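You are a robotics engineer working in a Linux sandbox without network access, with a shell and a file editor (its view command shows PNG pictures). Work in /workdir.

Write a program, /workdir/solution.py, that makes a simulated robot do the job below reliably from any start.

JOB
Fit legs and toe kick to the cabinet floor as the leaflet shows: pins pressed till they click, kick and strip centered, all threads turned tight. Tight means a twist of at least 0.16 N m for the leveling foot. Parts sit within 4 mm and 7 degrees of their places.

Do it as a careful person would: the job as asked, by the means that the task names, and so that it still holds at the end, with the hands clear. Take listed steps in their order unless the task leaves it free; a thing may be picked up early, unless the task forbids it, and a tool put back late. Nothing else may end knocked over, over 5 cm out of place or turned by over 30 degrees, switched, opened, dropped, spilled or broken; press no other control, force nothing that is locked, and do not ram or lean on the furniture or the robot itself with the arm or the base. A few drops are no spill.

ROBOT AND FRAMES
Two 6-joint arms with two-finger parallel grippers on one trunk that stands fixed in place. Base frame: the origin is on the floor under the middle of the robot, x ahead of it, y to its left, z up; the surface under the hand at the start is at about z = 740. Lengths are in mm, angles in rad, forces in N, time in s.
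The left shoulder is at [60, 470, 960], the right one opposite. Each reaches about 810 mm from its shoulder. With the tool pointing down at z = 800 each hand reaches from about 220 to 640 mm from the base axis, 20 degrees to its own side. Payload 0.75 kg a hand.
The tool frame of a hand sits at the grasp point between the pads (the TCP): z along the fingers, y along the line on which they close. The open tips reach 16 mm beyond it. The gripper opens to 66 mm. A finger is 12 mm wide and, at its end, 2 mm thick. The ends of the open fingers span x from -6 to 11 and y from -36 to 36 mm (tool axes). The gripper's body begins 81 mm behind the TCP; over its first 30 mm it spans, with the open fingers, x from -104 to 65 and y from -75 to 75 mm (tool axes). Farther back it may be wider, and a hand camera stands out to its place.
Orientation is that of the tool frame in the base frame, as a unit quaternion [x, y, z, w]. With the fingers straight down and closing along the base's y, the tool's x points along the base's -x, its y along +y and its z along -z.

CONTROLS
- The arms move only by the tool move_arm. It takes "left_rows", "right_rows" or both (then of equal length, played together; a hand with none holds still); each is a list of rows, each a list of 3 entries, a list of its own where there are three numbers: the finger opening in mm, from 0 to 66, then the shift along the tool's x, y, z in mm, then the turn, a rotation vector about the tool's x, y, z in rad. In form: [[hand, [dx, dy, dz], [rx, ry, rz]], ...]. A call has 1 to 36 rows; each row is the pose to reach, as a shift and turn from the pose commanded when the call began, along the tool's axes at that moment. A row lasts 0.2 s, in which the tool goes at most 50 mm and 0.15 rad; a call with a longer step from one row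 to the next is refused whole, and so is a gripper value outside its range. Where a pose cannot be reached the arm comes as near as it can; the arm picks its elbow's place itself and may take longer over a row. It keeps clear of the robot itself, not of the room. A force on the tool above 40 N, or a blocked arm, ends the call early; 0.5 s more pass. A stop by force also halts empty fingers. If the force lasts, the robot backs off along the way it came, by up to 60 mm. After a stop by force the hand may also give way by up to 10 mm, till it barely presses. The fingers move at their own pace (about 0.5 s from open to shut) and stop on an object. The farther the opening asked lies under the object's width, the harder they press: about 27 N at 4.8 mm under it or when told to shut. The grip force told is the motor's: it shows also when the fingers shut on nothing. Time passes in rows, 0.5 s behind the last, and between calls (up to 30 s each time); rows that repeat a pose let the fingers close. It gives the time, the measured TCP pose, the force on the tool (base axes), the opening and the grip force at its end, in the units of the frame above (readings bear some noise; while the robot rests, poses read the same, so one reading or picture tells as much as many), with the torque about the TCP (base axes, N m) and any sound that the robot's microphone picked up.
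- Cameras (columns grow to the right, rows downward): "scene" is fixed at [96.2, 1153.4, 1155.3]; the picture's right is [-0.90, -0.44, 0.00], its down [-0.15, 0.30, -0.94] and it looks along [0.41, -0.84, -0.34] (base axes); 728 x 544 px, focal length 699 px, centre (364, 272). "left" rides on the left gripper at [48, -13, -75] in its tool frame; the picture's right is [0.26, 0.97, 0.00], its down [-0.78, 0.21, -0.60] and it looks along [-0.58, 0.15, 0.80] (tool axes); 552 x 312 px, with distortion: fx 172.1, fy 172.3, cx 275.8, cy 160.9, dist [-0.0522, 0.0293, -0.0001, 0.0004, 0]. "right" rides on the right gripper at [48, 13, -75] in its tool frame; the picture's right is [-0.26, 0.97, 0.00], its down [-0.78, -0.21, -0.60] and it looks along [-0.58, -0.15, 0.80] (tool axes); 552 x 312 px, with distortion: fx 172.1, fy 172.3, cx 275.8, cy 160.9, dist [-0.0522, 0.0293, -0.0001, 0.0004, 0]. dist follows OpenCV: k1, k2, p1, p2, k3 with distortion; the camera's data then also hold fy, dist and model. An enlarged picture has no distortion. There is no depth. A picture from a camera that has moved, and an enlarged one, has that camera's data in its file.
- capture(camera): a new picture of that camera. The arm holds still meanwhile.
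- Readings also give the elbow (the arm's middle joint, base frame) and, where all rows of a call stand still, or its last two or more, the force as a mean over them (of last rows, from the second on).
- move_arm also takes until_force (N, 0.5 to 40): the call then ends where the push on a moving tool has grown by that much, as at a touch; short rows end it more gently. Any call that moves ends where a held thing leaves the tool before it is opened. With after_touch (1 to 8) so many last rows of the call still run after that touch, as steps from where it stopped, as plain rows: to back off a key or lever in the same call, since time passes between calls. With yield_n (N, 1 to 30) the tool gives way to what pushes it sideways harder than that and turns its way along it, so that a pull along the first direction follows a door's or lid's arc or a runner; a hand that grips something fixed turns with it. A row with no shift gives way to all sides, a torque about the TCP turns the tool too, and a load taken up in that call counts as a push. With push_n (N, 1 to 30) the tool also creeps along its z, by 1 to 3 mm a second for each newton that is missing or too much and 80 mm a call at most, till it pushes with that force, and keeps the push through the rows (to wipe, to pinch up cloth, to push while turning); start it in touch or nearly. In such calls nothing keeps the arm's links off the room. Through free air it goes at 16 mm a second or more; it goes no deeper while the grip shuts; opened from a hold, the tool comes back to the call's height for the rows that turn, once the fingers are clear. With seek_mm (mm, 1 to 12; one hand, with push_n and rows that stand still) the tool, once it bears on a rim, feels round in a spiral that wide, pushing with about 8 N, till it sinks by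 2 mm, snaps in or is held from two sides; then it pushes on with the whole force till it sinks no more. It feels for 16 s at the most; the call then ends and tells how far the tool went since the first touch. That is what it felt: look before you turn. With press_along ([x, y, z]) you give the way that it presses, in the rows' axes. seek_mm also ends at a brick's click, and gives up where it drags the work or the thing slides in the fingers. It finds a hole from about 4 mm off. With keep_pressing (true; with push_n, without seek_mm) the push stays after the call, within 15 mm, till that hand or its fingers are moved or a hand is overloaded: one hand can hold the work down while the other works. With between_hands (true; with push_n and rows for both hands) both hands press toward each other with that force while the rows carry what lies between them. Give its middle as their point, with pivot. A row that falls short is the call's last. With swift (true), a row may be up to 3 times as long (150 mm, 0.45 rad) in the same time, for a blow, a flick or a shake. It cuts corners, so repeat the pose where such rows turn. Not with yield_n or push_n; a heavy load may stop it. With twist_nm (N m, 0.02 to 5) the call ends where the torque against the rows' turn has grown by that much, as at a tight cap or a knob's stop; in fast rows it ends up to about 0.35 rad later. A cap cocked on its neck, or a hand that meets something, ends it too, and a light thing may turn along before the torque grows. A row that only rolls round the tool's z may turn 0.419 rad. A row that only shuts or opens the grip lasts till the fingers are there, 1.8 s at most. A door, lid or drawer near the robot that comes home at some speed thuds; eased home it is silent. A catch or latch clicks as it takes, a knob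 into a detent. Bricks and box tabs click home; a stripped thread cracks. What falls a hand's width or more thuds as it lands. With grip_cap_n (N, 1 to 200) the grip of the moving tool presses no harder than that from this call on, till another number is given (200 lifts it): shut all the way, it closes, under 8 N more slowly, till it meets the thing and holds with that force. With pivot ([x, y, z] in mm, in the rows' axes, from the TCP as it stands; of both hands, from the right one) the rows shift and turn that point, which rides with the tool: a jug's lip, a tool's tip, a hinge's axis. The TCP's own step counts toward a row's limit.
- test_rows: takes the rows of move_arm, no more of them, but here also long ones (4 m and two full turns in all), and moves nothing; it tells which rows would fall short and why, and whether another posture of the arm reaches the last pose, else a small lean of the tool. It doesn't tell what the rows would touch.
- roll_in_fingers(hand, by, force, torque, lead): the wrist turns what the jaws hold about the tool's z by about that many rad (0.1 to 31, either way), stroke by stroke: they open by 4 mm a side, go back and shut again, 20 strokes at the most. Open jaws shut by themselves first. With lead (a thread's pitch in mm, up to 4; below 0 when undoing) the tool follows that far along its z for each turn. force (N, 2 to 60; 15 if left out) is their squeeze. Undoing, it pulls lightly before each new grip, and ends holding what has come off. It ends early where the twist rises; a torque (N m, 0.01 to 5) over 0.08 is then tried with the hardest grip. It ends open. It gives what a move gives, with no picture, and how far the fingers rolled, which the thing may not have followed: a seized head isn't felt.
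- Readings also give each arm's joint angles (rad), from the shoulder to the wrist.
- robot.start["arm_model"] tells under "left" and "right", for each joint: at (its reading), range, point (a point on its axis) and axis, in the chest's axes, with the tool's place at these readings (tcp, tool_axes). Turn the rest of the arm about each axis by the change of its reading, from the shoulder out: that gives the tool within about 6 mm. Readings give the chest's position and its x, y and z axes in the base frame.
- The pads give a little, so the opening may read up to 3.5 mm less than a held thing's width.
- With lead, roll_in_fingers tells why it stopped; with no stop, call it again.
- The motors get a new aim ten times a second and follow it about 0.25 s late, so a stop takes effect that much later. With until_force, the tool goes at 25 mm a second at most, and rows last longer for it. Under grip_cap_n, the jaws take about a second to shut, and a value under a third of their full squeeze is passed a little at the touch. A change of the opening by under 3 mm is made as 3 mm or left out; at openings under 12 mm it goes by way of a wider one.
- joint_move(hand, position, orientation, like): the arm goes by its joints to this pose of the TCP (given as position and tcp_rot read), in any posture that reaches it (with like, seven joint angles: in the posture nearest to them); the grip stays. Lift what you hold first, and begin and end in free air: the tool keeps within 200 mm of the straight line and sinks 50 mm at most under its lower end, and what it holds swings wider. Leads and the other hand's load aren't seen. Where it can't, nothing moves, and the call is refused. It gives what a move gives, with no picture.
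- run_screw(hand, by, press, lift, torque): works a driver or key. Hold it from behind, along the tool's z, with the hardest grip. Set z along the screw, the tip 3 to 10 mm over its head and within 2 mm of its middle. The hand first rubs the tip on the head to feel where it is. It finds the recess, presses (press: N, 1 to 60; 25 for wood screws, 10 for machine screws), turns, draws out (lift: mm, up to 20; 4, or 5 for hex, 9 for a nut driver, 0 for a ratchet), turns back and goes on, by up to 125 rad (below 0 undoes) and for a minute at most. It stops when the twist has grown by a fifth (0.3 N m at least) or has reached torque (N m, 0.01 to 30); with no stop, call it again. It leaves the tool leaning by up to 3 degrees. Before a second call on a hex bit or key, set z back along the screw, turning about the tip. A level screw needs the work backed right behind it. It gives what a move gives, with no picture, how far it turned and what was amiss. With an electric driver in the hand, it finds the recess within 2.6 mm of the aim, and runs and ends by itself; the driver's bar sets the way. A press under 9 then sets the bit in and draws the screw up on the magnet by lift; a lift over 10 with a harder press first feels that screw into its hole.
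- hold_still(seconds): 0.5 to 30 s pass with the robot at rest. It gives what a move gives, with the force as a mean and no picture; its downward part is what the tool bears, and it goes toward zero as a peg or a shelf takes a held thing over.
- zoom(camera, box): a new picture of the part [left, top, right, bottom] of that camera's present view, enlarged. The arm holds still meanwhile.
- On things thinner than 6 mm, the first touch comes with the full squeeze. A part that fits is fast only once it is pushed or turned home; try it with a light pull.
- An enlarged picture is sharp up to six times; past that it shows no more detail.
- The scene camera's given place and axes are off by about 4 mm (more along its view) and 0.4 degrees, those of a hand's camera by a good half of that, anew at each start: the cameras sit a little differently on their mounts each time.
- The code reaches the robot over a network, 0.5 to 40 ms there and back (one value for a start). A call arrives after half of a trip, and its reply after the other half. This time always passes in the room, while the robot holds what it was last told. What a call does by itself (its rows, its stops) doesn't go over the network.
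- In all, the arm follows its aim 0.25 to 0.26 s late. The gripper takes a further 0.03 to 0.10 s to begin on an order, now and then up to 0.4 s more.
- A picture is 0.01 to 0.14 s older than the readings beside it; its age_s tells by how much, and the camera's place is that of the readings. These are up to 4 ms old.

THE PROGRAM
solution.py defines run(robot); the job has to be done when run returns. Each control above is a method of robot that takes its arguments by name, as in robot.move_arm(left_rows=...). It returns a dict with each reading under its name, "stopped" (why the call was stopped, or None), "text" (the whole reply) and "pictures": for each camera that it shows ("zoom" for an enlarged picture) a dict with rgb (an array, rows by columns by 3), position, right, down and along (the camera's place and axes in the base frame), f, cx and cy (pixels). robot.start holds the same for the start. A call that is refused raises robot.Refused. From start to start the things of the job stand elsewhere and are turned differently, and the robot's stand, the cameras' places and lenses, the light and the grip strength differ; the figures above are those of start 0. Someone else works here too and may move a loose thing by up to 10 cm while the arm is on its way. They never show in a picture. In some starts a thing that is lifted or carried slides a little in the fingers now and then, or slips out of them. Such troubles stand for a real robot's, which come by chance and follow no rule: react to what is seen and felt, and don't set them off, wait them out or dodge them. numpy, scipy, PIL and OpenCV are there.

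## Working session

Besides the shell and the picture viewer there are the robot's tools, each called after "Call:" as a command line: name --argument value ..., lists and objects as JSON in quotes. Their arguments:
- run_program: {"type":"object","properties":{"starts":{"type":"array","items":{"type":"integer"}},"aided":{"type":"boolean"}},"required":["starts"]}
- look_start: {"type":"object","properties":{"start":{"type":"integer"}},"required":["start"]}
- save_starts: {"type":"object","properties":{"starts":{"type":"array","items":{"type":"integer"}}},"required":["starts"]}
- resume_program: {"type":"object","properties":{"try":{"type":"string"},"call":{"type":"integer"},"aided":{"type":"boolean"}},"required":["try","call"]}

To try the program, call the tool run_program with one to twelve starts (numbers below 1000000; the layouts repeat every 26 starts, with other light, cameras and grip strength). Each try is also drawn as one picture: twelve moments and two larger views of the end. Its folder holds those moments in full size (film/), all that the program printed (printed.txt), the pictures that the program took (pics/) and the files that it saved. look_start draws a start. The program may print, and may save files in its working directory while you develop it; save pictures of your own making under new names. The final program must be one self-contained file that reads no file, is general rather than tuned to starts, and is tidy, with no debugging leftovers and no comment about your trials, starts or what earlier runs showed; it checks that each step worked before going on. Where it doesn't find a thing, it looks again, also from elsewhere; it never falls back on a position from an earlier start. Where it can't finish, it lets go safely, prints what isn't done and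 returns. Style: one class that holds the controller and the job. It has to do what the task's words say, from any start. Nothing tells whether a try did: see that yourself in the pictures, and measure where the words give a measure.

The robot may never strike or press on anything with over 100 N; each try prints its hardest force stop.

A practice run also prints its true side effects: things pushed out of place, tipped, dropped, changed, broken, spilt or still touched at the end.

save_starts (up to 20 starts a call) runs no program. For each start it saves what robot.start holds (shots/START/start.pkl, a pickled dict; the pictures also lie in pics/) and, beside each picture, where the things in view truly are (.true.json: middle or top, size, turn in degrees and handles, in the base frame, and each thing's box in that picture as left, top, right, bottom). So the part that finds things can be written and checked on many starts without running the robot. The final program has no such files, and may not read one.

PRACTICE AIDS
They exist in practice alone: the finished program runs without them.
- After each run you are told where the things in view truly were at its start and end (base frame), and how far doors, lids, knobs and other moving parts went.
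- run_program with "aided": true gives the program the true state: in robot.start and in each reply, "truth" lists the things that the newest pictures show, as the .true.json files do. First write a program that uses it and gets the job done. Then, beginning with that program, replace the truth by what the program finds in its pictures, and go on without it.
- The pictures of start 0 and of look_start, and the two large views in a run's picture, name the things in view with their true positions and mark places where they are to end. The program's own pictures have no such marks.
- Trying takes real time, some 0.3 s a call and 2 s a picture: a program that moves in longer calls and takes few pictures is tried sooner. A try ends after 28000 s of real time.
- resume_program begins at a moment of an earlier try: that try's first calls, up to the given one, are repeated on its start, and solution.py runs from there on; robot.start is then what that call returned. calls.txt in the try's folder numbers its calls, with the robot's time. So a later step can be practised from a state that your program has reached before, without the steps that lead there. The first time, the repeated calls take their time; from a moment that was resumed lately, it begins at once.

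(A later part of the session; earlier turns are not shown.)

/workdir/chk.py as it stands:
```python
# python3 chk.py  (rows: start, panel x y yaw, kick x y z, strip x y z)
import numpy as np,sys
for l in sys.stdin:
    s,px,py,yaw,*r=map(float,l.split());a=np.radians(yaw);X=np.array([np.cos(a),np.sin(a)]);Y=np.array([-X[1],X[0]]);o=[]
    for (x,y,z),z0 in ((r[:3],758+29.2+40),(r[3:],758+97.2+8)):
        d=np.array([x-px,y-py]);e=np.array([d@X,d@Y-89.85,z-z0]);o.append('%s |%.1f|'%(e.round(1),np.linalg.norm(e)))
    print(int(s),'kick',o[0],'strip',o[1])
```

View /workdir/runs/043_start25/film.png

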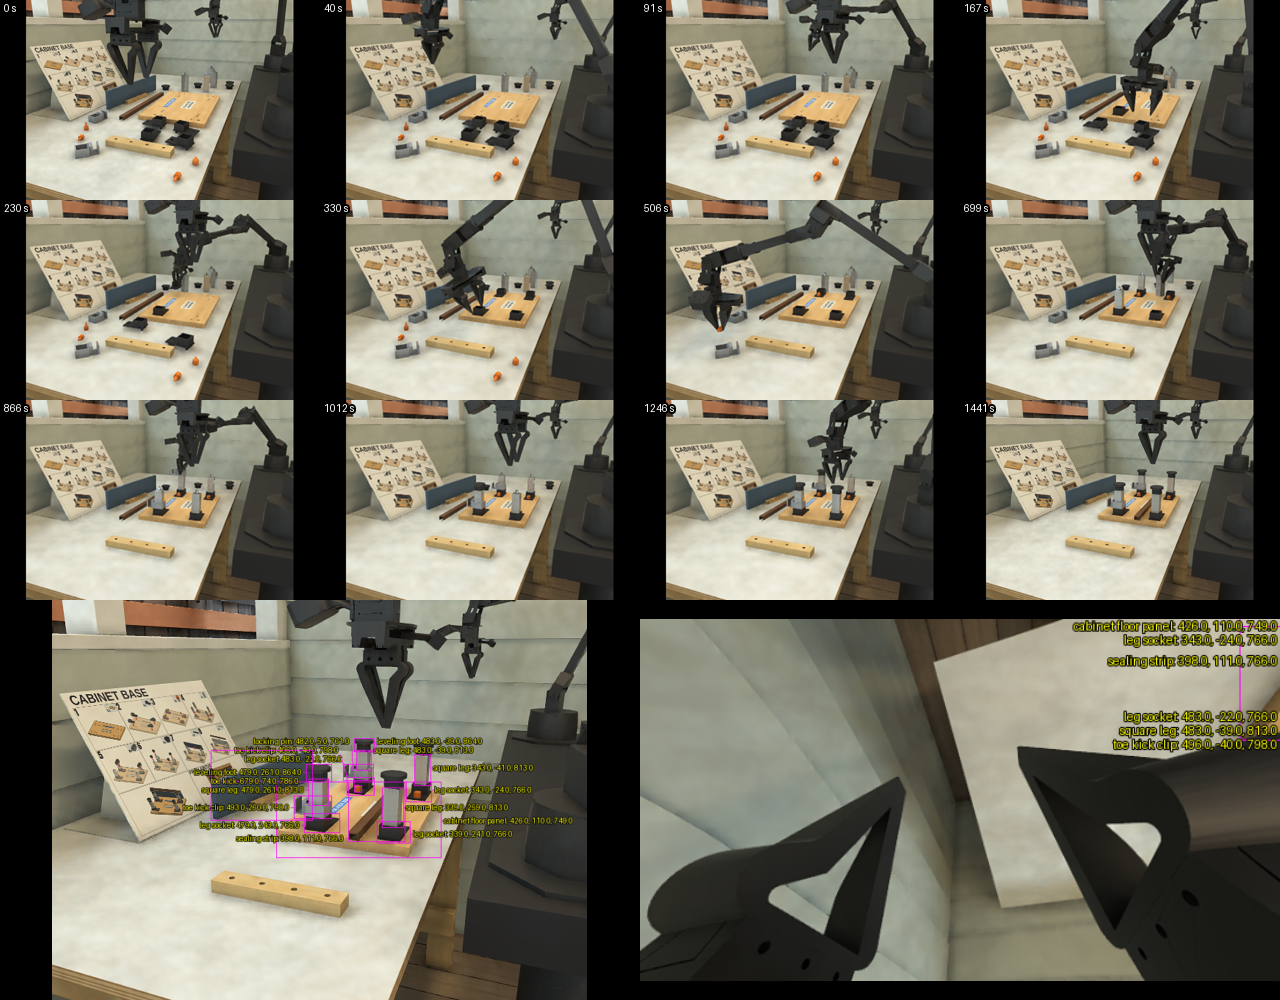

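```bash
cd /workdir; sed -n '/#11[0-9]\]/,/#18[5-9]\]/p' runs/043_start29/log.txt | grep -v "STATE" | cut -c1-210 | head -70
```

```text
[ 689 #111] PICK socket [326. -23. 776.] right cost 0.08 last True tilt 5 5 swing [ 0. -0. -0.] w 36.9 to [451. -50. 758.]
[ 705 #115]   fit socket 0.83 322 [-1.  -1.7  0.1 -0.1  0.3  0.4] sd [1 1 2 2 2 1]
[ 712 #118] settle [ 0.4 -0.1  1. ] trim [-1.  2. -1. -0.  2.  5.]
[ 719 #120] TEXT move_arm stopped in row 2 (right hand): the force on the tool passed its limit at 40 N (the readings are from after the stop); the commanded pose is now the measured one
[ 723 #122]   fit socket 0.78 293 [-2.1 -0.1 -1.5 -0.7 -3.3 -0.1] sd [1 0 1 1 2 1]
[ 743 #126]   fit socket 0.81 293 [ 0.   0.   0.   0.1 -0.   0. ] sd [1 0 1 1 2 1]
[ 749 #128] settle [-0.2  0.   0.2] trim [-0.  2. -0.  3.  0. -1.]
[ 750 #129]   fit panel 0.99 120 [-0.2 -3.3 -1.9  0.   0.1 -0.2] sd [ 3  4 15  2  2  1]
[ 750 #129]   fit socket 0.68 64 [ 0.1  0.5 -0.3 -0.1 -0.  -0.1] sd [ 3  3 13  3  3  3]
[ 758 #131]   peck True [0. 0.] [ 0.2 -0.3 -5.5]
[ 761 #132]   sink 0.0 -0.12 [ 0.5  0.3 -0.1  0.3 -0.2 -0.2] [-4.7 -4.9 13.3]
[ 770 #136]   fit socket 0.86 313 [ 0.4 -0.2  0.1 -0.2 -0.1 -0. ] sd [1 1 2 2 2 1]
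[ 770 #136] DONE socket 1 clock 188.5
[ 770 #136] STEP socket 2
[ 770 #136] PICK socket [342. 424. 758.] left cost 0.08 last True tilt 5 5 swing [-0. -0. -0.] w 36.9 to [331. 258. 758.]
[ 781 #140]   fit socket 0.82 341 [ 0.9  1.5 -0.1 -0.4 -0.3  0.1] sd [1 1 2 2 2 1]
[ 783 #141] settle [ 0.4 -0.6 -0.2] trim [ -0. -10.   6.  -7.  -4.   1.]
[ 790 #144]   fit socket 0.8 284 [-0.8  0.2 -1.3 -0.2  0.   0.1] sd [1 1 1 2 1 1]
[ 806 #147]   fit socket 0.77 286 [ 0.6 -0.   1.   0.2  3.4 -0.3] sd [1 1 2 3 2 1]
[ 811 #149] settle [0.2 0.  0.5] trim [ 0. -6.  5. -4. -2.  1.]
[ 813 #150]   fit panel 0.77 96 [-1.3 -0.5  1.9  0.  -0.  -0. ] sd [ 2  1 16  2  2  1]
[ 813 #150]   fit socket 0.91 16 [-0.4 -0.2 -0.3  0.  -0.  -0.1] sd [ 3  3 13  3  3  3]
[ 820 #152]   peck True [0. 0.] [-0.2  0.1 -6.2]
[ 824 #153]   sink 0.0 -0.49 [ 0.7 -0.2 -0.5  0.1 -0.1  0.1] [-3.5  2.3 14.8]
[ 833 #157]   fit socket 0.82 334 [ 0.3 -0.1  0.1 -0.2 -0.1  0.2] sd [1 1 2 1 2 1]
[ 833 #157] DONE socket 2 clock 250.1
[ 833 #157] STEP socket 3
[ 848 #161] follow_panel [406.2 103.2 758. ]
[ 855 #163]   fit panel 0.98 525 [-0.5  0.4 -0.2  0.1  0.  -0. ] sd [1 2 2 1 2 0]
[ 855 #163]   fit panel 0.98 525 [-0.5  0.4 -0.2  0.1  0.  -0. ] sd [1 2 2 1 2 0]
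[ 855 #163]   fit panel 0.96 533 [-0.5  0.4 -0.2  0.1  0.   3. ] sd [1 2 2 1 2 0]
[ 855 #163]   fit panel 0.98 525 [-0.5  0.4 -0.2  0.1  0.  -3. ] sd [1 2 2 1 2 0]
[ 855 #163]   -> [405.8 103.5 758. ] -93.79
[ 856 #163]   fit socket 0.86 35 [ 5.3  1.   0.  -0.   0.  -9.7] sd [19 10 10  6  6 23]
[ 856 #163]   fit socket 0.87 29 [ 0.6 -0.   0.  -0.  -0.  -0.7] sd [25 10 10  6  6 29]
[ 856 #163]   fit socket 0.87 29 [ 0. -0. -0. -0. -0. -0.] sd [ 9 10 12  7  7  7]
[ 856 #163]   fit socket 0.87 29 [ 0. -0. -0. -0. -0. -0.] sd [ 9 10 12  7  7  7]
[ 856 #163]   fit socket 0.49 47 [ 3.2  1.8  0.   0.1 -0.   1.6] sd [ 5 11 10  6  6 39]
[ 856 #163]   fit socket 0.49 47 [-0.   0.  -0.   0.1 -0.   0.1] sd [ 5 11 10  6  6 39]
[ 856 #163]   fit socket 0.5 47 [ 0.   0.  -0.   0.1 -0.   0. ] sd [ 5 10 12  7  7  7]
[ 856 #163]   fit socket 0.5 47 [ 0.   0.  -0.   0.1 -0.   0. ] sd [ 5 10 12  7  7  7]
[ 856 #163]   fit socket 0.25 115 [ 0.7  1.8  0.1 -0.  -0.   1.7] sd [ 5 10 10  6  6 20]
[ 856 #163]   fit socket 0.25 115 [-0.   0.   0.  -0.  -0.   0.1] sd [ 5 10 10  6  6 20]
[ 856 #163]   fit socket 0.24 115 [ 0.   0.   0.   0.  -0.1 -0. ] sd [ 5 10 12  7  7  7]
[ 856 #163]   fit socket 0.3 123 [-0.4 -2.2 -1.7 -0.4  0.1 -0.1] sd [ 5 10 11  6  6  7]
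[ 856 #163]   fit socket 0.22 107 [-1.   2.9  0.1 -0.   0.1  4.3] sd [ 7 10 10  6  6 22]
[ 856 #163]   fit socket 0.22 107 [-0.1  0.   0.  -0.   0.1  0.7] sd [ 7 10 10  6  6 22]
[ 857 #163]   fit socket 0.23 107 [-0.  -0.   0.  -0.   0.1  0. ] sd [ 5 11 11  7  7  7]
[ 857 #163]   fit socket 0.34 105 [-0.  -2.8 -2.1 -0.5 -0.   0.1] sd [ 5 10 11  6  7  6]
[ 857 #163]   fit socket 0.88 27 [-1.7  1.6  0.  -0.  -0.   3.5] sd [25 10 10  6  6 30]
[ 857 #163]   fit socket 0.88 29 [-0.5  0.  -0.  -0.  -0.   0.7] sd [24 10 10  6  6 29]
[ 857 #163]   fit socket 0.88 29 [-0. -0. -0. -0. -0.  0.] sd [ 9 10 12  7  7  7]
[ 857 #163]   fit socket 0.88 29 [-0. -0. -0. -0. -0.  0.] sd [ 9 10 12  7  7  7]
[ 857 #163]   fit socket 0.31 108 [-3.7  0.7  0.  -0.  -0.   5.7] sd [ 9 10 10  6  6 18]
[ 857 #163]   fit socket 0.31 91 [-1.8  0.2  0.1 -0.  -0.1  4.6] sd [ 9 10 10  6  6 16]
[ 857 #163]   fit socket 0.32 92 [-0.  -0.1  0.1 -0.  -0.1  0. ] sd [ 6 10 11  7  6  6]
[ 857 #163]   fit socket 0.41 83 [-3.8  0.5 -0.1  0.   0.1  0. ] sd [ 5 10 11  7  6  6]
[ 857 #163]   fit socket 0.47 36 [0.5 1.3 0.  0.  0.  2.5] sd [ 6 12 10  6  6 48]
[ 857 #163]   fit socket 0.49 36 [ 0.1 -0.  -0.  -0.   0.   0.9] sd [ 6 12 10  6  6 46]
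[ 857 #163]   fit socket 0.5 36 [ 0.   0.3  0.2  0.   0.1 -0.1] sd [ 5 11 12  7  7  7]
[ 857 #163]   fit socket 0.5 36 [ 0.   0.3  0.2  0.   0.1 -0.1] sd [ 5 11 12  7  7  7]
[ 857 #163]   fit socket 0.37 77 [ 0.9  1.6  0.1 -0.   0.  -4.1] sd [ 9 10 10  6  6 16]
[ 857 #163]   fit socket 0.38 77 [ 0.1 -0.   0.1 -0.   0.  -0.3] sd [ 9 10 10  6  6 16]
[ 857 #163]   fit socket 0.37 79 [-0.  -0.1  0.1 -0.   0.  -0. ] sd [ 6 10 11  7  6  6]
[ 857 #163]   fit socket 0.41 79 [-0.  -0.1  0.1 -0.   0.   0. ] sd [ 5 10 11  7  6  6]
[ 857 #163]   fit socket 0.16 127 [ 6.   2.9  0.   0.1  0.  -4.3] sd [ 8 10 10  6  6 12]
[ 857 #163]   fit socket 0.17 127 [ 0.3  0.1 -0.1  0.1 -0.  -0.2] sd [ 8 10 10  6  6 12]
[ 857 #163]   fit socket 0.18 127 [ 0.   0.1 -0.   0.2 -0.   0. ] sd [ 7 10 11  7  6  6]
[ 857 #163]   fit socket 0.15 128 [ 0.1 -0.  -0.1  0.2  0.1 -0.2] sd [ 7 10 11  7  6  6]
[ 857 #163]   fit socket 0.32 79 [ 3.8  4.2  0.1  0.   0.1 -7.6] sd [ 7 10 10  6  6 22]
```

```bash
cd /workdir && sed -n '/#27[0-9]\]/,/#31[0-9]\]/p' runs/043_start25/log.txt | grep -v "STATE" | cut -c1-180 | head -40; echo; sed -n '/#36[0-9]\]/,/#41[0-9]\]/p' runs/043_start25/log.txt | grep -v "STATE" | cut -c1-180 | head -40; grep -A12 "STEP kick" runs/043_start25/log.txt | grep -v "settle\|  fit" | cut -c1-160;  grep "PICK kick" runs/043*/log.txt | cut -c1-170
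```

```text
[1605 #272] PICK pin [325.  74. 766.] left cost 8.49 last True tilt 50 40 swing [ 0.  0. -0.] w 16.0 to [346. 213. 762.]
[1620 #275]   fit pin 0.73 85 [-3.1 -2.2 -0.6 -0.   0.  -0.7] sd [2 4 2 5 6 4]
[1623 #276] settle [ 1.  -0.5 -0.2] trim [-1.  6. -6. -3.  3.  2.]
[1633 #279]   fit pin 0.84 36 [-0.1  0.2 -0.1  0.3 -0.9  0.2] sd [3 2 4 7 8 8]
[1664 #282]   fit pin 0.82 33 [-0.4  0.   0.6  0.  -0.4  0. ] sd [ 6  3  9  8 17  8]
[1672 #284] settle [ 0.1 -0.4 -0. ] trim [-3.  3. -1.  2. -2. -0.]
[1673 #285]   fit socket 0.81 223 [ 0.2 -2.4  0.4  0.1  0.1 -0.1] sd [ 3 15  5  1  1  1]
[1673 #285]   fit pin 0.64 53 [-0.3 -0.6  1.4  0.3  0.1 -0. ] sd [2 6 2 3 3 4]
[1697 #287]   peck True [0. 0.] [ 0.5  0.6 -4.6]
[1711 #288]   sink 0.0 3.84 [ 0.7 -0.7  3.8  0.1  0.1  0.4] [-5.2  5.1 19. ]
[1726 #289] TEXT move_arm heard: snap
[1726 #289]   push True 3 [0.  0.3 0.5] [-2.9  5.6 23.5]
[1748 #292] DONE pin 2 clock 468.2
[1748 #292] STEP pin 3
[1765 #296] follow_panel [431.6 107.9 758. ]
[1772 #298]   fit panel 0.95 504 [ 0.4 -0.5  0.2  0.   0.  -0.1] sd [1 2 2 1 2 1]
[1772 #298]   fit panel 0.95 504 [ 0.4 -0.5  0.2  0.   0.  -0.1] sd [1 2 2 1 2 1]
[1772 #298]   fit panel 0.93 519 [ 0.4 -0.5  0.2  0.   0.   2.9] sd [1 2 2 1 2 1]
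[1772 #298]   fit panel 0.94 512 [ 0.4 -0.5  0.2  0.   0.  -3.1] sd [1 2 2 1 2 1]
[1772 #298]   -> [431.9 107.4 758. ] -89.64
[1773 #298] SEARCH 0.0 0.0
[1793 #306] rediscover pin [641.4 523.3 748. ]
[1799 #306] PICK pin [641. 523. 748.] left cost 11.65 last False tilt 5 5 swing [ 0.  0. -0.] w 16.0 to [625. 525. 748.]
[1821 #309]   fit pin 0.84 102 [ 2.3 -2.  -1.2  1.2  0.3  1.1] sd [1 1 5 5 7 3]
[1833 #312] settle [ 0.3  0.1 -1.2] trim [ -2.   6. -11.  -3.   7.   2.]

[2124 #364] PICK leg [375.  75. 809.] left cost 0.0 last True tilt 0 0 swing [0. 0. 0.] w 28.0 to [486. 258. 762.]
[2145 #368]   fit leg 0.66 120 [-1.6  0.  -0.1 -0.2 -0.1 -0.8] sd [4 4 7 2 3 5]
[2153 #370] settle [-0.1  0.4 -0.4] trim [ 0.  4. -2. -1.  1. -1.]
[2172 #373]   fit leg 0.26 162 [ 0.9 -0.9  3.4  0.1  2.4 -0.2] sd [2 3 4 2 3 6]
[2174 #374] TROUBLE RuntimeError('the leg has slid in the fingers') sight_held:1751 < pick:1777
[2174 #374] RECOVER [('left', 27.4, True), ('right', 42.2, False)]
[2181 #375] ASIDE leg
[2210 #381] PICK leg [375.  76. 809.] left cost 0.0 last True tilt 0 0 swing [0. 0. 0.] w 28.0 to [486. 258. 762.]
[2216 #384]   fit leg 0.67 117 [ 2.   2.2 -0.6 -0.   0.   0.1] sd [3 4 6 2 3 5]
[2222 #386] settle [1.1 0.2 0.7] trim [-3.  3. -2.  3. -1. -2.]
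[2238 #389]   fit leg 0.24 161 [ 0.3 -2.5  1.8  0.8  2.4 -0.5] sd [2 3 4 2 3 6]
[2239 #390] TROUBLE RuntimeError('the leg has slid in the fingers') sight_held:1751 < pick:1777
[2239 #390] RECOVER [('left', 27.4, True), ('right', 42.2, False)]
[2244 #391] ASIDE leg
[2271 #397] PICK leg [375.  77. 809.] left cost 0.0 last True tilt 0 0 swing [0. 0. 0.] w 28.0 to [486. 258. 762.]
[2277 #400]   fit leg 0.73 120 [-0.1  3.  -1.2 -0.1 -0.1 -0.1] sd [4 6 4 4 3 4]
[2287 #403] settle [ 1.5 -1.2 -0.9] trim [-5.  1. -1.  3. -0. -4.]
[2302 #406]   fit leg 0.73 159 [ 0.3  1.  -0.4 -0.9  0.3  0.8] sd [1 2 2 1 1 4]
[2316 #409]   fit leg 0.73 153 [-0.1  0.  -0.1 -0.1 -0.1  0.3] sd [2 3 3 2 2 4]
[2324 #411] settle [ 0.2  0.  -0.4] trim [-2. -2.  4.  1. -5.  2.]
[5629 #891] STEP kick 0
[5632 #891] PICK strip [600. 139. 748.] left cost 4.27 last True tilt 12 10 swing [ 6. -0.  0.] w 19.2 to [402. 107. 758.]
[5716 #907] MAKE ROOM kick
[5716 #907] DOUBT kick [687.7  70.3 786. ]
[5716 #907] TROUBLE RuntimeError('no hand can bring a kick to its place') make_room:2219
[5716 #907] RECOVER [('left', 33.4, False), ('right', 62.3, False)]
[5726 #911] STATE sweep0911
[5729 #911] rediscover kick [686.3  68.1 780.3]
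[5730 #911] MAKE ROOM kick
[5730 #911] DOUBT kick [686.3  68.1 780.3]
runs/043_start23/log.txt:[5607 #875] PICK kick [675. 149. 786.] left cost 18.67 last True tilt 28 25 swing [-20.  -0.   0.] w 12.0 to [490. 135. 814.]
runs/043_start24/log.txt:[5454 #890] PICK kick [652. 194. 786.] left cost 5.93 last True tilt 26 29 swing [-8.  0. -0.] w 12.0 to [498. 203. 814.]
runs/043_start26/log.txt:[4860 #774] PICK kick [651. 127. 786.] left cost 9.21 last True tilt 28 29 swing [-12.   0.   0.] w 12.0 to [498. 198. 814.]
runs/043_start29/log.txt:[5161 #812] PICK kick [657.  90. 786.] left cost 19.45 last True tilt 28 25 swing [-20.  -0.  -0.] w 12.0 to [492.  98. 814.]
runs/043_start30/log.txt:[5175 #830] PICK kick [626. 226. 786.] left cost 3.11 last True tilt 12 18 swing [-6.  0.  0.] w 12.0 to [484. 223. 814.]
runs/043_start33/log.txt:[4983 #782] PICK kick [588. 146. 786.] left cost 2.45 last True tilt 20 25 swing [-0. -0. -0.] w 12.0 to [468. 128. 814.]
runs/043_start35/log.txt:[5061 #817] PICK kick [662. 151. 786.] left cost 15.88 last True tilt 27 25 swing [-18.   0.  -0.] w 12.0 to [489. 159. 814.]
runs/043_start36/log.txt:[5044 #813] PICK kick [610. 172. 786.] left cost 3.89 last True tilt 17 21 swing [8. 0. 0.] w 12.0 to [479. 162. 814.]
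runs/043_start41/log.txt:[5119 #812] PICK kick [646. 125. 786.] left cost 10.83 last True tilt 28 29 swing [-14.  -0.  -0.] w 12.0 to [491. 205. 814.]
```

```bash
cd /workdir; ls; wc -l src/*; cat build.sh; cat off.py; ls runs | tail -12
```

```text
__pycache__
build.sh
calib1.py
calib2.py
chk.py
dbg.py
devlib.py
dims.py
dv.py
ed.py
exp.py
explib.py
fing.py
fing2.py
fr2.py
fr3.py
fr4.py
fr5.py
fr6.py
fric.py
lint.py
mkstate.py
mont.py
mv.py
off.py
pic.py
pics
pz.py
runs
shots
solution.py
src
start0
t1.py
t10.py
t11.py
t12.py
t13.py
t14.py
t15.py
t16.py
t17.py
t18.py
t19.py
t2.py
t20.py
t21.py
t22.py
t23.py
t24.py
t25.py
t26.py
t27.py
t28.py
t29.py
t3.py
t30.py
t31.py
t32.py
t33.py
t4.py
t5.py
t6.py
t7.py
t8.py
t9.py
tmp
   197 src/a_geom.py
   162 src/b_model.py
   188 src/c_vis.py
   341 src/d_find.py
   101 src/e_grasp.py
   221 src/f_arm.py
   268 src/g_look.py
   132 src/h_plan.py
   173 src/i_pick.py
   305 src/j_place.py
    93 src/k_screw.py
   143 src/l_job.py
     4 src/z_run.py
  2328 total
#!/bin/bash
# usage: build.sh [experiment file]   (no argument: the final program)
cd /workdir
if [ -n "$1" ]; then cat src/[a-y]_*.py dbg.py explib.py $1 > solution.py; else cat src/[a-z]_*.py > solution.py; fi
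python3 -m py_compile solution.py && rm -rf __pycache__/solution*
# offline: load a state without a robot
import glob,os,sys
os.chdir('/workdir/tmp')
exec(''.join(open(f).read() for f in sorted(glob.glob('/workdir/src/[a-y]_*.py')))+open('/workdir/dbg.py').read())
def state(f):
    d,n=pickle.load(open('/workdir/runs/'+f+'.state','rb'));j=CabinetBase.__new__(CabinetBase);vars(j).update(d);vars(j).setdefault('lost',[]);return j
def tilt(T): return round(np.degrees(angle_between(T[:3,2],-EZ)))
def show(m): return m and (round(float(m.cost),1),m.hand,tilt(m.source@m.stance),tilt(m.goal@inv(m.hold.T)),(rotvec(m.stance@m.hold.T)/DEG).round(),m.hold.width,m.last,m.goal[:3,3].round())
042_start8
042_start9
043_start23
043_start24
043_start25
043_start26
043_start29
043_start30
043_start33
043_start35
043_start36
043_start41
```

```bash
cd /workdir; cat src/a_geom.py src/b_model.py src/e_grasp.py
```

```text
"""Fit legs, clips, feet, toe kick and sealing strip to a cabinet floor panel with two arms."""
from functools import lru_cache
from itertools import product
from types import SimpleNamespace as Record

import cv2
import numpy as np
from scipy.optimize import least_squares
from scipy.spatial import ConvexHull
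from scipy.spatial.transform import Rotation

PI = np.pi
DEG = PI / 180
EX, EY, EZ = np.eye(3)


# ---------------------------------------------------------------- rigid frames

def turn(vector):
    return cv2.Rodrigues(np.asarray(vector, float))[0]


def rotvec(R):
    return Rotation.from_matrix(R[:3, :3]).as_rotvec()


def frame(p=(0, 0, 0), R=None):
    T = np.eye(4)
    T[:3, 3] = p
    if R is not None:
        T[:3, :3] = R
    return T


def inv(T):
    return frame(-T[:3, 3] @ T[:3, :3], T[:3, :3].T)


def apply(T, P):
    return np.asarray(P) @ T[:3, :3].T + T[:3, 3]


def moved(T, shift):
    return frame(T[:3, 3] + shift, T[:3, :3])


def nudged(T, x):
    """T shifted by x[:3] and turned about its origin by x[3:], both in the outer axes."""
    return frame(T[:3, 3] + x[:3], turn(x[3:]) @ T[:3, :3])


def gap(A, B):
    """The nudge that takes B to A."""
    return np.r_[A[:3, 3] - B[:3, 3], rotvec(A[:3, :3] @ B[:3, :3].T)]


def unit(v):
    v = np.asarray(v, float)
    return v / np.maximum(np.linalg.norm(v, axis=-1, keepdims=True), 1e-9)


def norm(v):
    return float(np.linalg.norm(v))


def skew(v):
    return np.cross(np.eye(3), v)


def angle_between(a, b):
    return float(np.arccos(np.clip(unit(a) @ unit(b), -1, 1)))


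def aligning(a, b):
    """The least rotation that takes direction a to direction b."""
    return turn(unit(np.cross(a, b)) * angle_between(a, b))


def heading(T):
    return float(np.arctan2(T[1, 0], T[0, 0]))


def upright(T, z):
    """T set level at height z."""
    return frame([*T[:2, 3], z], turn(EZ * heading(T)))


def spread(mm, degrees, axes=np.eye(3), lever=(0, 0, 0)):
    """Covariance of a nudge, given along axes, with the turns about a point at lever from the origin."""
    M = np.kron(np.eye(2), axes)
    M[:3, 3:] = skew(lever) @ axes
    sigma = np.r_[np.broadcast_to(mm, 3), np.broadcast_to(degrees, 3) * DEG]
    return M @ np.diag(sigma ** 2) @ M.T


# ---------------------------------------------------------------- shapes

def shape(boxes=(), rods=(), wedges=(), rings=(), patches=(), step=1.5):
    """Convex solids with sampled edges.

    boxes: x0, x1, y0, y1, z0, z1, edge radius. rods: x, y, z0, z1, radius, edge radius.
    wedges: two level rectangles x0, x1, y0, y1, z. rings: x, y, z, radius of a bore.
    patches: x0, x1, y0, y1, z of a label.
    """
    corners, edges = [], []

    def line(a, b, n1, n2, bevel, flat=False):
        count = max(1, round(norm(b - a) / step))
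        for t in (np.arange(count) + .5) / count:
            edges.append([*(a + t * (b - a)), *unit(b - a), *n1, *n2, bevel, flat])

    def circle(x, y, z, radius, n1, side, bevel, flat=False):
        for a in np.linspace(0, 2 * PI, max(14, round(2 * PI * radius / step)), endpoint=False):
            out = np.array([np.cos(a), np.sin(a), 0])
            edges.append([*([x, y, z] + radius * out), *np.cross(EZ, out), *n1, *(side * out), bevel, flat])

    def face_normal(grid, axis, side):
        face = grid.take(side, axis)
        normal = unit(np.cross(face[1, 1] - face[0, 0], face[1, 0] - face[0, 1]))
        return normal * np.sign(normal @ (face.mean((0, 1)) - grid.mean((0, 1, 2))))

    for low, high, bevel in [((*b[:4], b[4]), (*b[:4], b[5]), b[6]) for b in boxes] + [(*w, 0) for w in wedges]:
        grid = np.array([[[[r[i], r[2 + j], r[4]] for r in (low, high)] for j in (0, 1)] for i in (0, 1)], float)
        corners.append(grid.reshape(8, 3))
        for i, j in ((0, 1), (0, 2), (1, 2)):
            for si, sj in np.ndindex(2, 2):
                line(*grid.take(sj, j).take(si, i), face_normal(grid, i, si), face_normal(grid, j, sj), bevel)
    for x, y, z0, z1, radius, bevel in rods:
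        a = np.linspace(0, 2 * PI, 16, endpoint=False)
        corners.append(np.array([[x + radius * np.cos(t), y + radius * np.sin(t), z] for t in a for z in (z0, z1)]))
        circle(x, y, z0, radius, -EZ, 1, bevel)
        circle(x, y, z1, radius, EZ, 1, bevel)
    for x, y, z, radius in rings:
        circle(x, y, z, radius, EZ, 0, 0, True)
    for x0, x1, y0, y1, z in patches:
        loop = np.array([[x0, y0, z], [x1, y0, z], [x1, y1, z], [x0, y1, z]], float)
        for a, b in zip(loop, np.roll(loop, 1, 0)):
            line(a, b, EZ, 0 * EZ, 0, True)
    planes = [np.unique(ConvexHull(c).equations.round(5), axis=0) for c in corners]
    points = np.vstack(corners)
    s = Record(corners=corners, planes=np.vstack(planes), first=np.cumsum([0] + [len(p) for p in planes[:-1]]),
               rods=rods, step=step, low=points.min(0), high=points.max(0), edges=np.reshape(edges, (-1, 14)))
    s.middle, s.radius = (s.low + s.high) / 2, norm(s.high - s.low) / 2
    p, n1, n2 = s.edges[:, :3], s.edges[:, 6:9], s.edges[:, 9:12]
    filled = sum(distance(s, p + .3 * (a * n1 + b * n2)) < 0 for a in (-1, 1) for b in (-1, 1))
    s.edges[filled != 1, 12] = 0
    s.edges[filled == 3, 6:12] = 0
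    s.edges = s.edges[(filled % 2 == 1) | (s.edges[:, 13] > 0)]
    return s


def distance(s, P):
    """Lower bound of the distance from points to a shape; below zero inside it."""
    return np.maximum.reduceat(P @ s.planes[:, :3].T + s.planes[:, 3], s.first, axis=1).min(1)


def hidden(s, P, eye, skin=.25):
    """Which points the shape hides from the eye (all in the shape's frame)."""
    height = P @ s.planes[:, :3].T + s.planes[:, 3] + skin
    rate = (eye - P) @ s.planes[:, :3].T
    t = -height / np.where(abs(rate) < 1e-9, 1e-9, rate)
    enter = np.maximum.reduceat(np.where(rate <= -1e-9, t, 0), s.first, axis=1)
    leave = np.minimum.reduceat(np.where(rate > -1e-9, t, 1), s.first, axis=1)
    return (np.maximum(enter, 0) < np.minimum(leave, 1)).any(1)


def outline(s, eye):
    """Points, tangents and weights of the edges that a shape shows to an eye in its own frame."""
    e = s.edges
    P, D, n1, n2, bevel = e[:, :3], e[:, 3:6], e[:, 6:9], e[:, 9:12], e[:, 12:13]
    ray = unit(eye - P)
    f1, f2 = (n1 * ray).sum(1), (n2 * ray).sum(1)
    rim = f1 * f2 < 0
    side = unit(np.cross(D, ray))
    side *= np.sign((side * (n1 + n2)).sum(1))[:, None]
    P = P + bevel * (np.where(rim[:, None], side, unit(n1 + n2)) - n1 - n2)
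    front = (np.maximum(f1, f2) > .02) | ~n1.any(1)
    weight = np.where(rim | (e[:, 13] > 0), 1, np.where(n1.any(1) & (e[:, 12] < .6), .5, .25))
    test, P, D, weight = [e[front, :3]], [P[front]], [D[front]], [weight[front]]
    for x, y, z0, z1, radius, bevel in s.rods:
        away = eye[:2] - [x, y]
        if norm(away) > 1.05 * radius:
            z = np.arange(z0 + bevel + .5, z1 - bevel, s.step)
            for a in np.arctan2(away[1], away[0]) + np.arccos(radius / norm(away)) * np.array([-1, 1]):
                P.append(np.c_[np.tile([x + radius * np.cos(a), y + radius * np.sin(a)], (len(z), 1)), z])
                test.append(P[-1])
                D.append(np.tile(EZ, (len(z), 1)))
                weight.append(np.ones(len(z)))
    seen = ~hidden(s, np.vstack(test), eye)
    return np.vstack(P)[seen], np.vstack(D)[seen], np.concatenate(weight)[seen]


def tube(outer, inner, z0, z1, bevel=0):
    """The four walls of a square tube, by its half widths."""
    return [(-outer, outer, inner, outer, z0, z1, bevel), (-outer, outer, -outer, -inner, z0, z1, bevel),
            (inner, outer, -inner, inner, z0, z1, bevel), (-outer, -inner, -inner, inner, z0, z1, bevel)]


# ---------------------------------------------------------------- the things of the job

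TABLE = 740.
PANEL_TOP = TABLE + 18
FOOT_TOP = PANEL_TOP + 118
LEVELS = (TABLE, PANEL_TOP, FOOT_TOP)
CORNERS = [(x, y) for y in (55, -85) for x in (-150, 150)]
SOCKET_SEATS = [frame([x, y, 0], turn(EZ * PI * (x > 0))) for x, y in CORNERS]
# For each kind, in the leaflet's order: what it goes to, its seats in the panel's frame, how far above the seat
# it meets its opening, the height of the point that meets it, the force that takes it down, and how far
# above its seat it may then stay.
FITS = {
    'socket': Record(base='panel', seats=SOCKET_SEATS, entry=9., nose=-9., force=8., slack=4.5),
    'pin': Record(base='socket', seats=[T @ frame([44, 0, 4]) for T in SOCKET_SEATS],
                  entry=14.3, nose=-14.3, force=6., slack=7.5),
    'leg': Record(base='socket', seats=[frame([x, y, 4]) for x, y in CORNERS], entry=22., nose=0., force=4., slack=4.5),
    'clip': Record(base='leg', seats=[frame([x, y, 26]) for x, y in CORNERS[:2]], entry=68., nose=0., force=4., slack=4.5),
    'foot': Record(base='leg', seats=[frame([x, y, 94]) for x, y in CORNERS], entry=12., nose=0., force=3., slack=8.2),
    'kick': Record(base='panel', seats=[frame([0, 89.85, 29.2])], entry=24.8, force=7.),
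    'strip': Record(base='panel', seats=[frame([0, 89.85, 97.2])], entry=12., force=7.),
}
LANES = {'kick': frame([0, 8, 0]), 'strip': frame([0, -30, 0])}
THREAD_PITCH, THREAD_TRAVEL = 2., 5.
BORES = [(side * x, row + y, 0, 3.9) for side in (-1, 1) for row in (55, -85)
         for x, y in ((162, 13), (162, -13), (124, 0), (106, 0))]
LABELS = [(-65, 65, 53, 71, 0), (-55, 55, -40, 0, 0)]
SHAPES = {
    'panel': shape([(-190, 190, -125, 125, -18, 0, 0)], rings=BORES, patches=LABELS, step=2.5),
    'socket': shape([(-21, 56, -21, 21, 0, 4, .3), *tube(18.45, 14.45, 4, 26, .3)], rings=[(44, 0, 4, 4.6)],
                    rods=[(x, y, -9, 0, 3.4, .9) for x, y in ((-12, 13), (-12, -13), (26, 0))]),
    'pin': shape(rods=[(0, 0, 0, 14, 8, 1.5), (0, 0, -14.3, 0, 3.5, 1.9)], step=1),
    'leg': shape([(-14, 14, -14, 14, 0, 90, 1)], [(0, 0, 90, 102, 4.4, .5)]),
    'clip': shape([*tube(18.5, 14.45, 0, 24, .3), (-14, 14, 18.5, 28.5, 0, 28, .7),
                   (-14, 14, 28.5, 41.2, 0, 3.2, .2), (-14, 14, 41.2, 45.8, 0, 28, .7)]),
    'foot': shape(rods=[(0, 0, 0, 16.3, 16.6, 0), (0, 0, 16.3, 24, 23, 1)]),
    'kick': shape([(-190, 190, -6, 6, 0, 80, 1)], step=3),
    'strip': shape([(-190, 190, -9.6, 9.6, 12, 16, .9), (-190, 190, 6.5, 9.6, 0, 12, .9),
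                    (-190, 190, -9.6, -6.5, 0, 12, .9)], step=3),
    'block': shape([(-100, 100, -18, 18, 0, 20, 0)], rings=[(x, 0, 20, 4.2) for x in (-75, -25, 25, 75)], step=2.5),
    'stand': shape([(-80, 80, -17, 17, 0, 6, 0), (-80, 80, -17, -6.5, 6, 18, 0), (-80, 80, 6.5, 17, 6, 18, 0)], step=3),
    'leaflet': shape([(0, 3, -206, 206, 0, 295, 0)], step=4),
    'platform': shape([(-300, 172, -700, 700, 0, 835, 0)], [(60, y, 835, 990, 95, 0) for y in (-470, 470)], step=200),
}
MARKINGS = shape([(*label[:4], -1, 0, 0) for label in LABELS] + [(-190, 190, y - 1, y + 1, -18, 0, 0) for y in (-125, 125)]
                 + [(x - 1, x + 1, -125, 125, -18, 0, 0) for x in (-190, 190)], step=200)
LEAFLET_LEAN = turn(EY * 30 * DEG)
BODY = shape([(-30, 30, -77, 77, -108, -76, 0), (-115, -30, -25, 25, -140, -92, 0),
              (30, 65, -30, 30, -105, -68, 0), (-35, 35, -35, 35, -230, -108, 0)], step=14)
PAD_X = 3.
FINGER_TIP = np.array([PAD_X, 0, 16])


@lru_cache(None)
def fingers(opening, grow=0.):
    """Both fingers in the tool frame, thickened by grow."""
    def level(side, x0, x1, thick, z):
        return (PAD_X + x0 - grow, PAD_X + x1 + grow, *sorted(side * np.array([opening / 2, opening / 2 + thick + grow])), z)
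    return shape(wedges=[w for side in (-1, 1) for w in (
        (level(side, -22, 21, 25, -50), level(side, -5, 5, 2, 16 + grow)),
        (level(side, -26, 22, 26, -80), level(side, -22, 23, 26, -45)))], step=7)


def finger_tips(opening):
    tips = shape(wedges=[((PAD_X - 11, PAD_X + 12, *sorted(side * (opening / 2 + np.array([.8, 11.5]))), -14),
                          (PAD_X - 5, PAD_X + 5, *sorted(side * (opening / 2 + np.array([0, 1.7]))), 16))
                         for side in (-1, 1)], step=1)
    tips.edges = tips.edges[tips.edges[:, 2] > -6]
    return tips


def skin_points(s, spacing):
    """Points spread over the edges and faces of a shape."""
    points = [s.edges[:, :3], *s.corners]
    for c in s.corners:
        a, b = c[np.array(np.triu_indices(len(c), 1))[:, ::1 if len(c) == 8 else 5]]
        points += [a + t * (b - a) for t in np.linspace(0, 1, 2 + int(np.ptp(c, axis=0).max() / spacing))]
    points = np.vstack(points)
    return points[np.unique(np.round(points / spacing), axis=0, return_index=True)[1]]


@lru_cache(None)
def hand_points(opening):
    jaws = fingers(opening)
    return np.vstack([skin_points(BODY, 16), *BODY.corners, skin_points(jaws, 7), *jaws.corners])


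@lru_cache(None)
def part_points(kind):
    s = SHAPES[kind]
    return np.vstack([skin_points(s, 7 if s.radius < 100 else 12), *s.corners])


# ---------------------------------------------------------------- arm kinematics

SIDE = {'left': 1, 'right': -1}
OTHER = {'left': 'right', 'right': 'left'}
UPPER_ARM, FOREARM, HAND, ELBOW_SET = np.hypot(300, 59.55), 300., 199.8, np.arctan2(59.55, 300)
LOWEST_JOINTS = np.array([-2., -1.2, .33, -2.3, .25, -2.9])
HIGHEST_JOINTS = np.array([2., 1.21, 3., 2.3, 2.1, 2.9])
PLAY = np.array([2.7, 6.3, 7, 3, 3.5, 2.5]) / 1000
PLAY_UNDER_WEIGHT = np.array([0, .9, 0, 0, 0, 0]) / 1000
SAG = np.array([0, -2.3, -2.2, -12, -6, 0]) / 1000
STIFFNESS = np.array([55., 265, 250, 25, 90, 10])
MIDDLE_JOINTS = np.array([.6, .4, 1.5, 0, 1.2, .5])


def shoulder(hand):
    return np.array([60., 470. * SIDE[hand], 960.])


def chain(hand, q):
    """Tool pose, joint axes and points on them, for joint angles q."""
    mirror = -SIDE[hand]
    base = turn(EZ * mirror * q[0])
    arm = base @ turn(EY * (q[1] + q[2] - PI / 2))
    rolled = arm @ turn(EX * mirror * q[3])
    R = rolled @ turn(EY * q[4]) @ turn(EX * mirror * q[5]) @ turn(EY * PI / 2)
    root = shoulder(hand)
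    elbow = root + base @ [np.sin(q[1] + ELBOW_SET), 0, np.cos(q[1] + ELBOW_SET)] * UPPER_ARM
    wrist = elbow + arm[:, 0] * FOREARM
    axes = np.array([mirror * EZ, base[:, 1], base[:, 1], mirror * arm[:, 0], rolled[:, 1], mirror * R[:, 2]])
    return frame(wrist + R[:, 2] * HAND, R), axes, np.array([root, root, elbow, wrist, wrist, wrist])


def forward(hand, q):
    return chain(hand, q)[0]


def inverse(hand, T):
    """Joint angles for tool poses with the elbow up; beyond reach the arm is left stretched."""
    mirror = -SIDE[hand]
    x, y, z = np.moveaxis(T[..., :3, 3] - T[..., :3, 2] * HAND - shoulder(hand), -1, 0)
    d = np.clip(np.sqrt(x * x + y * y + z * z), 50, UPPER_ARM + FOREARM - 1e-6)
    swing = np.arctan2(y, x)
    rise = np.arccos((UPPER_ARM ** 2 + d * d - FOREARM ** 2) / (2 * UPPER_ARM * d))
    bend = np.arccos((d * d - UPPER_ARM ** 2 - FOREARM ** 2) / (2 * UPPER_ARM * FOREARM))
    q1, q2 = np.arctan2(np.hypot(x, y), z) - rise - ELBOW_SET, bend + ELBOW_SET
    c, s, cp, sp = np.cos(swing), np.sin(swing), np.sin(q1 + q2), -np.cos(q1 + q2)
    axes = np.moveaxis(np.array([[c * cp, s * cp, -sp], [-s, c, 0 * c], [c * sp, s * sp, cp]]), (0, 1), (-2, -1))
    M = axes @ T[..., :3, :3]
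    return np.stack([mirror * swing, q1, q2, mirror * np.arctan2(M[..., 1, 2], -M[..., 2, 2]),
                     np.arccos(np.clip(M[..., 0, 2], -1, 1)), mirror * np.arctan2(M[..., 0, 1], -M[..., 0, 0])], -1)


def weight_on(hand, q):
    """The torque of the arm's own weight on each joint, to scale."""
    T, axes, points = chain(hand, q)
    masses = ((points[1] + points[2]) / 2, (points[2] + points[3]) / 2, T[:3, 3] - 120 * T[:3, 2])
    return sum(((c - points)[:, 1::-1] * axes[:, :2] * [-1, 1]).sum(1) * (np.arange(6) <= last)
               for c, last in zip(masses, (1, 2, 4))) / 110


def joint_error(hand, q, error):
    """True minus read joint angles; error holds offsets, gains and sag under the arm's weight."""
    return error[:6] + error[6:12] * (q - MIDDLE_JOINTS) + error[12:18] * weight_on(hand, q)


def pointing(yaw, tilt=0., roll=0.):
    """Tool axes: fingers down, turned by yaw, their tips swung forward by tilt and to the left by roll."""
    return turn(EZ * yaw) @ turn(-EY * tilt) @ turn(EX * roll) @ np.diag([-1., 1, -1])


# ---------------------------------------------------------------- ways to hold a part

# Point on the part, line along which the fingers close, width there, where that point lies on the pads (x, z),
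# and the price of fitting the part with that pinch. Spare pinches only serve to fetch a part from an awkward place.
SPARE = np.inf
PINCHES = {
    'socket': [*(((0, 0, 15), axis, 36.9, (PAD_X, 8), 0) for axis in (EX, EY)), ((8, 0, 2), EY, 42., (PAD_X, 11), SPARE)],
    'pin': [((0, 0, 7), EY, 16., (PAD_X, 12), 0), ((0, 0, 0), EZ, 28.3, (PAD_X, 12), SPARE)],
    'leg': [((0, 0, 72), EY, 28., (PAD_X, 2), 0), ((0, 0, 72), EY, 28., (PAD_X, 9), 3)],
    'clip': [((0, 0, 14), EX, 37., (PAD_X, 7), 0), ((0, 33, 19), EX, 28., (PAD_X, 4), SPARE),
             ((0, 23.5, 14), EZ, 28., (PAD_X, 11), SPARE),
             *(((x, 30.1, 19.5), EY, 31.4, (PAD_X, 12), SPARE) for x in (-4.5, 4.5))],
    'foot': [((0, 0, 20), EY, 46., (0, 7), 0), ((0, 0, 7), EY, 33.2, (PAD_X, 12), SPARE)],
    'kick': [((x, 0, z), EY, 12., (PAD_X, 3), abs(x) / 30 + price)
             for x in (0, 20, -20, 40, -40) for z, price in ((35, 0), (45, 3), (63, 9))],
    'strip': [*(((x, 0, 9), EY, 19.2, (PAD_X, 11), abs(x) / 30) for x in (0, 30, -30, 60, -60)),
              *(((x, 0, 8), EZ, 16., (PAD_X, 10), SPARE) for x in (0, 20, -20))],
}
# Fingers need not close square on a part, which then swings into line: the leans and twists that serve, in degrees.
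LEANS = {'kick': range(-24, 25, 2), 'strip': range(-24, 25, 2), 'socket': range(-18, 19, 6), 'clip': range(-18, 19, 6),
         'leg': range(-12, 13, 6)}
TWISTS = dict.fromkeys(('socket', 'pin', 'leg', 'clip'), range(-24, 25, 8))
# A bar is hooked in: it leans about its outer lower edge, comes down beside its place and is pushed over.
BARS = {'kick': Record(edge=np.array([0, 6., 0]), lean=15 * DEG, aside=-3.5),
        'strip': Record(edge=np.array([0, 6.5, 0]), lean=13 * DEG, aside=4.)}


@lru_cache(None)
def holds(kind):
    """All ways to hold a part: its pose in the tool frame and the width between the pads."""
    found = []
    for point, axis, width, (x, z), price in PINCHES[kind]:
        for y in (axis, -axis):
            for angle in np.arange(-180, 180, 15 if axis[2] else 5) * DEG:
                way = turn(y * angle) @ (EX if axis[2] else -EZ)
                T = inv(frame(point, np.transpose([np.cross(y, way), y, way])) @ frame([-x, 0, -z]))
                if play(kind, T, width + 4) > .2 and (price < SPARE or play(kind, T, width + 14) > 2):
                    found.append(Record(T=T, width=width, point=point, pinch=apply(T, point), price=price))
    return found


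def play(kind, T, opening):
    """The room between the open hand and a part that lies at T in the tool frame."""
    return distance(SHAPES[kind], apply(inv(T), hand_points(2 * int(opening / 2)))).min()


def twins(kind, T):
    """The poses that look the same as T."""
    count = FOLDS.get(kind, 1) or 24
    return [T @ frame(R=turn(EZ * 2 * PI * k / count)) for k in range(count)]


def swung(kind, T, lean, twist):
    """For each hold, the pose into which a part at T swings as fingers that lean and are twisted close on it."""
    points = apply(T, [hold.point for hold in holds(kind)])
    axes = np.array([hold.T[1, :3] for hold in holds(kind)]) @ T[:3, :3].T
    lift = np.array([EZ * (hold.width / 2 + 4) * abs(np.sin(lean)) for hold in holds(kind)])
    R = turn(EZ * twist) @ Rotation.from_rotvec(unit(np.cross(EZ, axes)) * lean).as_matrix()
    poses = np.tile(T, (len(R), 1, 1))
    poses[:, :3, :3], poses[:, :3, 3] = R @ T[:3, :3], points + lift + np.einsum('hij,hj->hi', R, T[:3, 3] - points)
    return poses


def hooked(kind, lean, aside, height):
    """The pose of a bar on its way in, in the frame of its seat; lean and aside are shares of the full ones."""
    bar = BARS[kind]
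    return frame(bar.edge + [0, aside * bar.aside, height], turn(-EX * lean * bar.lean)) @ frame(-bar.edge)


def over(value, limit, scale):
    return (np.maximum(value - limit, 0) / scale) ** 2


def strain(q, T):
    """How awkward postures are: a leaning tool, a stretched elbow, a straight or far turned wrist."""
    q = np.moveaxis(q, -1, 0)
    return (over(np.arccos(np.clip(-T[..., 2, 2], -1, 1)), 0, .5) + over(.85, q[2], .18) + over(.6, q[4], .25)
            + over(abs(q[3]), 1.2, .6) + over(abs(q[5]), 1.6, .9) + over(q[4], 1.85, .2))


def cheapest_stops(cost, extra):
    """The cheapest way from the first row's place to the second's, by way of up to two of the other rows.

    cost tells how hard each hold (column) is at each place, extra is the price of a further carry.
    Returns the total and the (place, hold) pairs at which the part is taken and set down.
    """
    holding, trail, best = cost[0], [[(0, h)] for h in range(cost.shape[1])], (np.inf, [])
    for carries in range(3 if len(cost) > 2 else 1):
        if carries:
            lying = holding + cost[2:]
            again = lying.min(1)[:, None] + cost[2:] + extra
            came = lying.argmin(1)
            trail = [trail[came[r]] + [(r + 2, came[r]), (r + 2, h)] for h, r in enumerate(again.argmin(0))]
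            holding = again.min(0)
        total = holding + cost[1]
        if total.min() < best[0]:
            best = total.min(), trail[total.argmin()] + [(1, total.argmin())]
        if best[0] < (carries + 1) * extra:
            break
    return best
```

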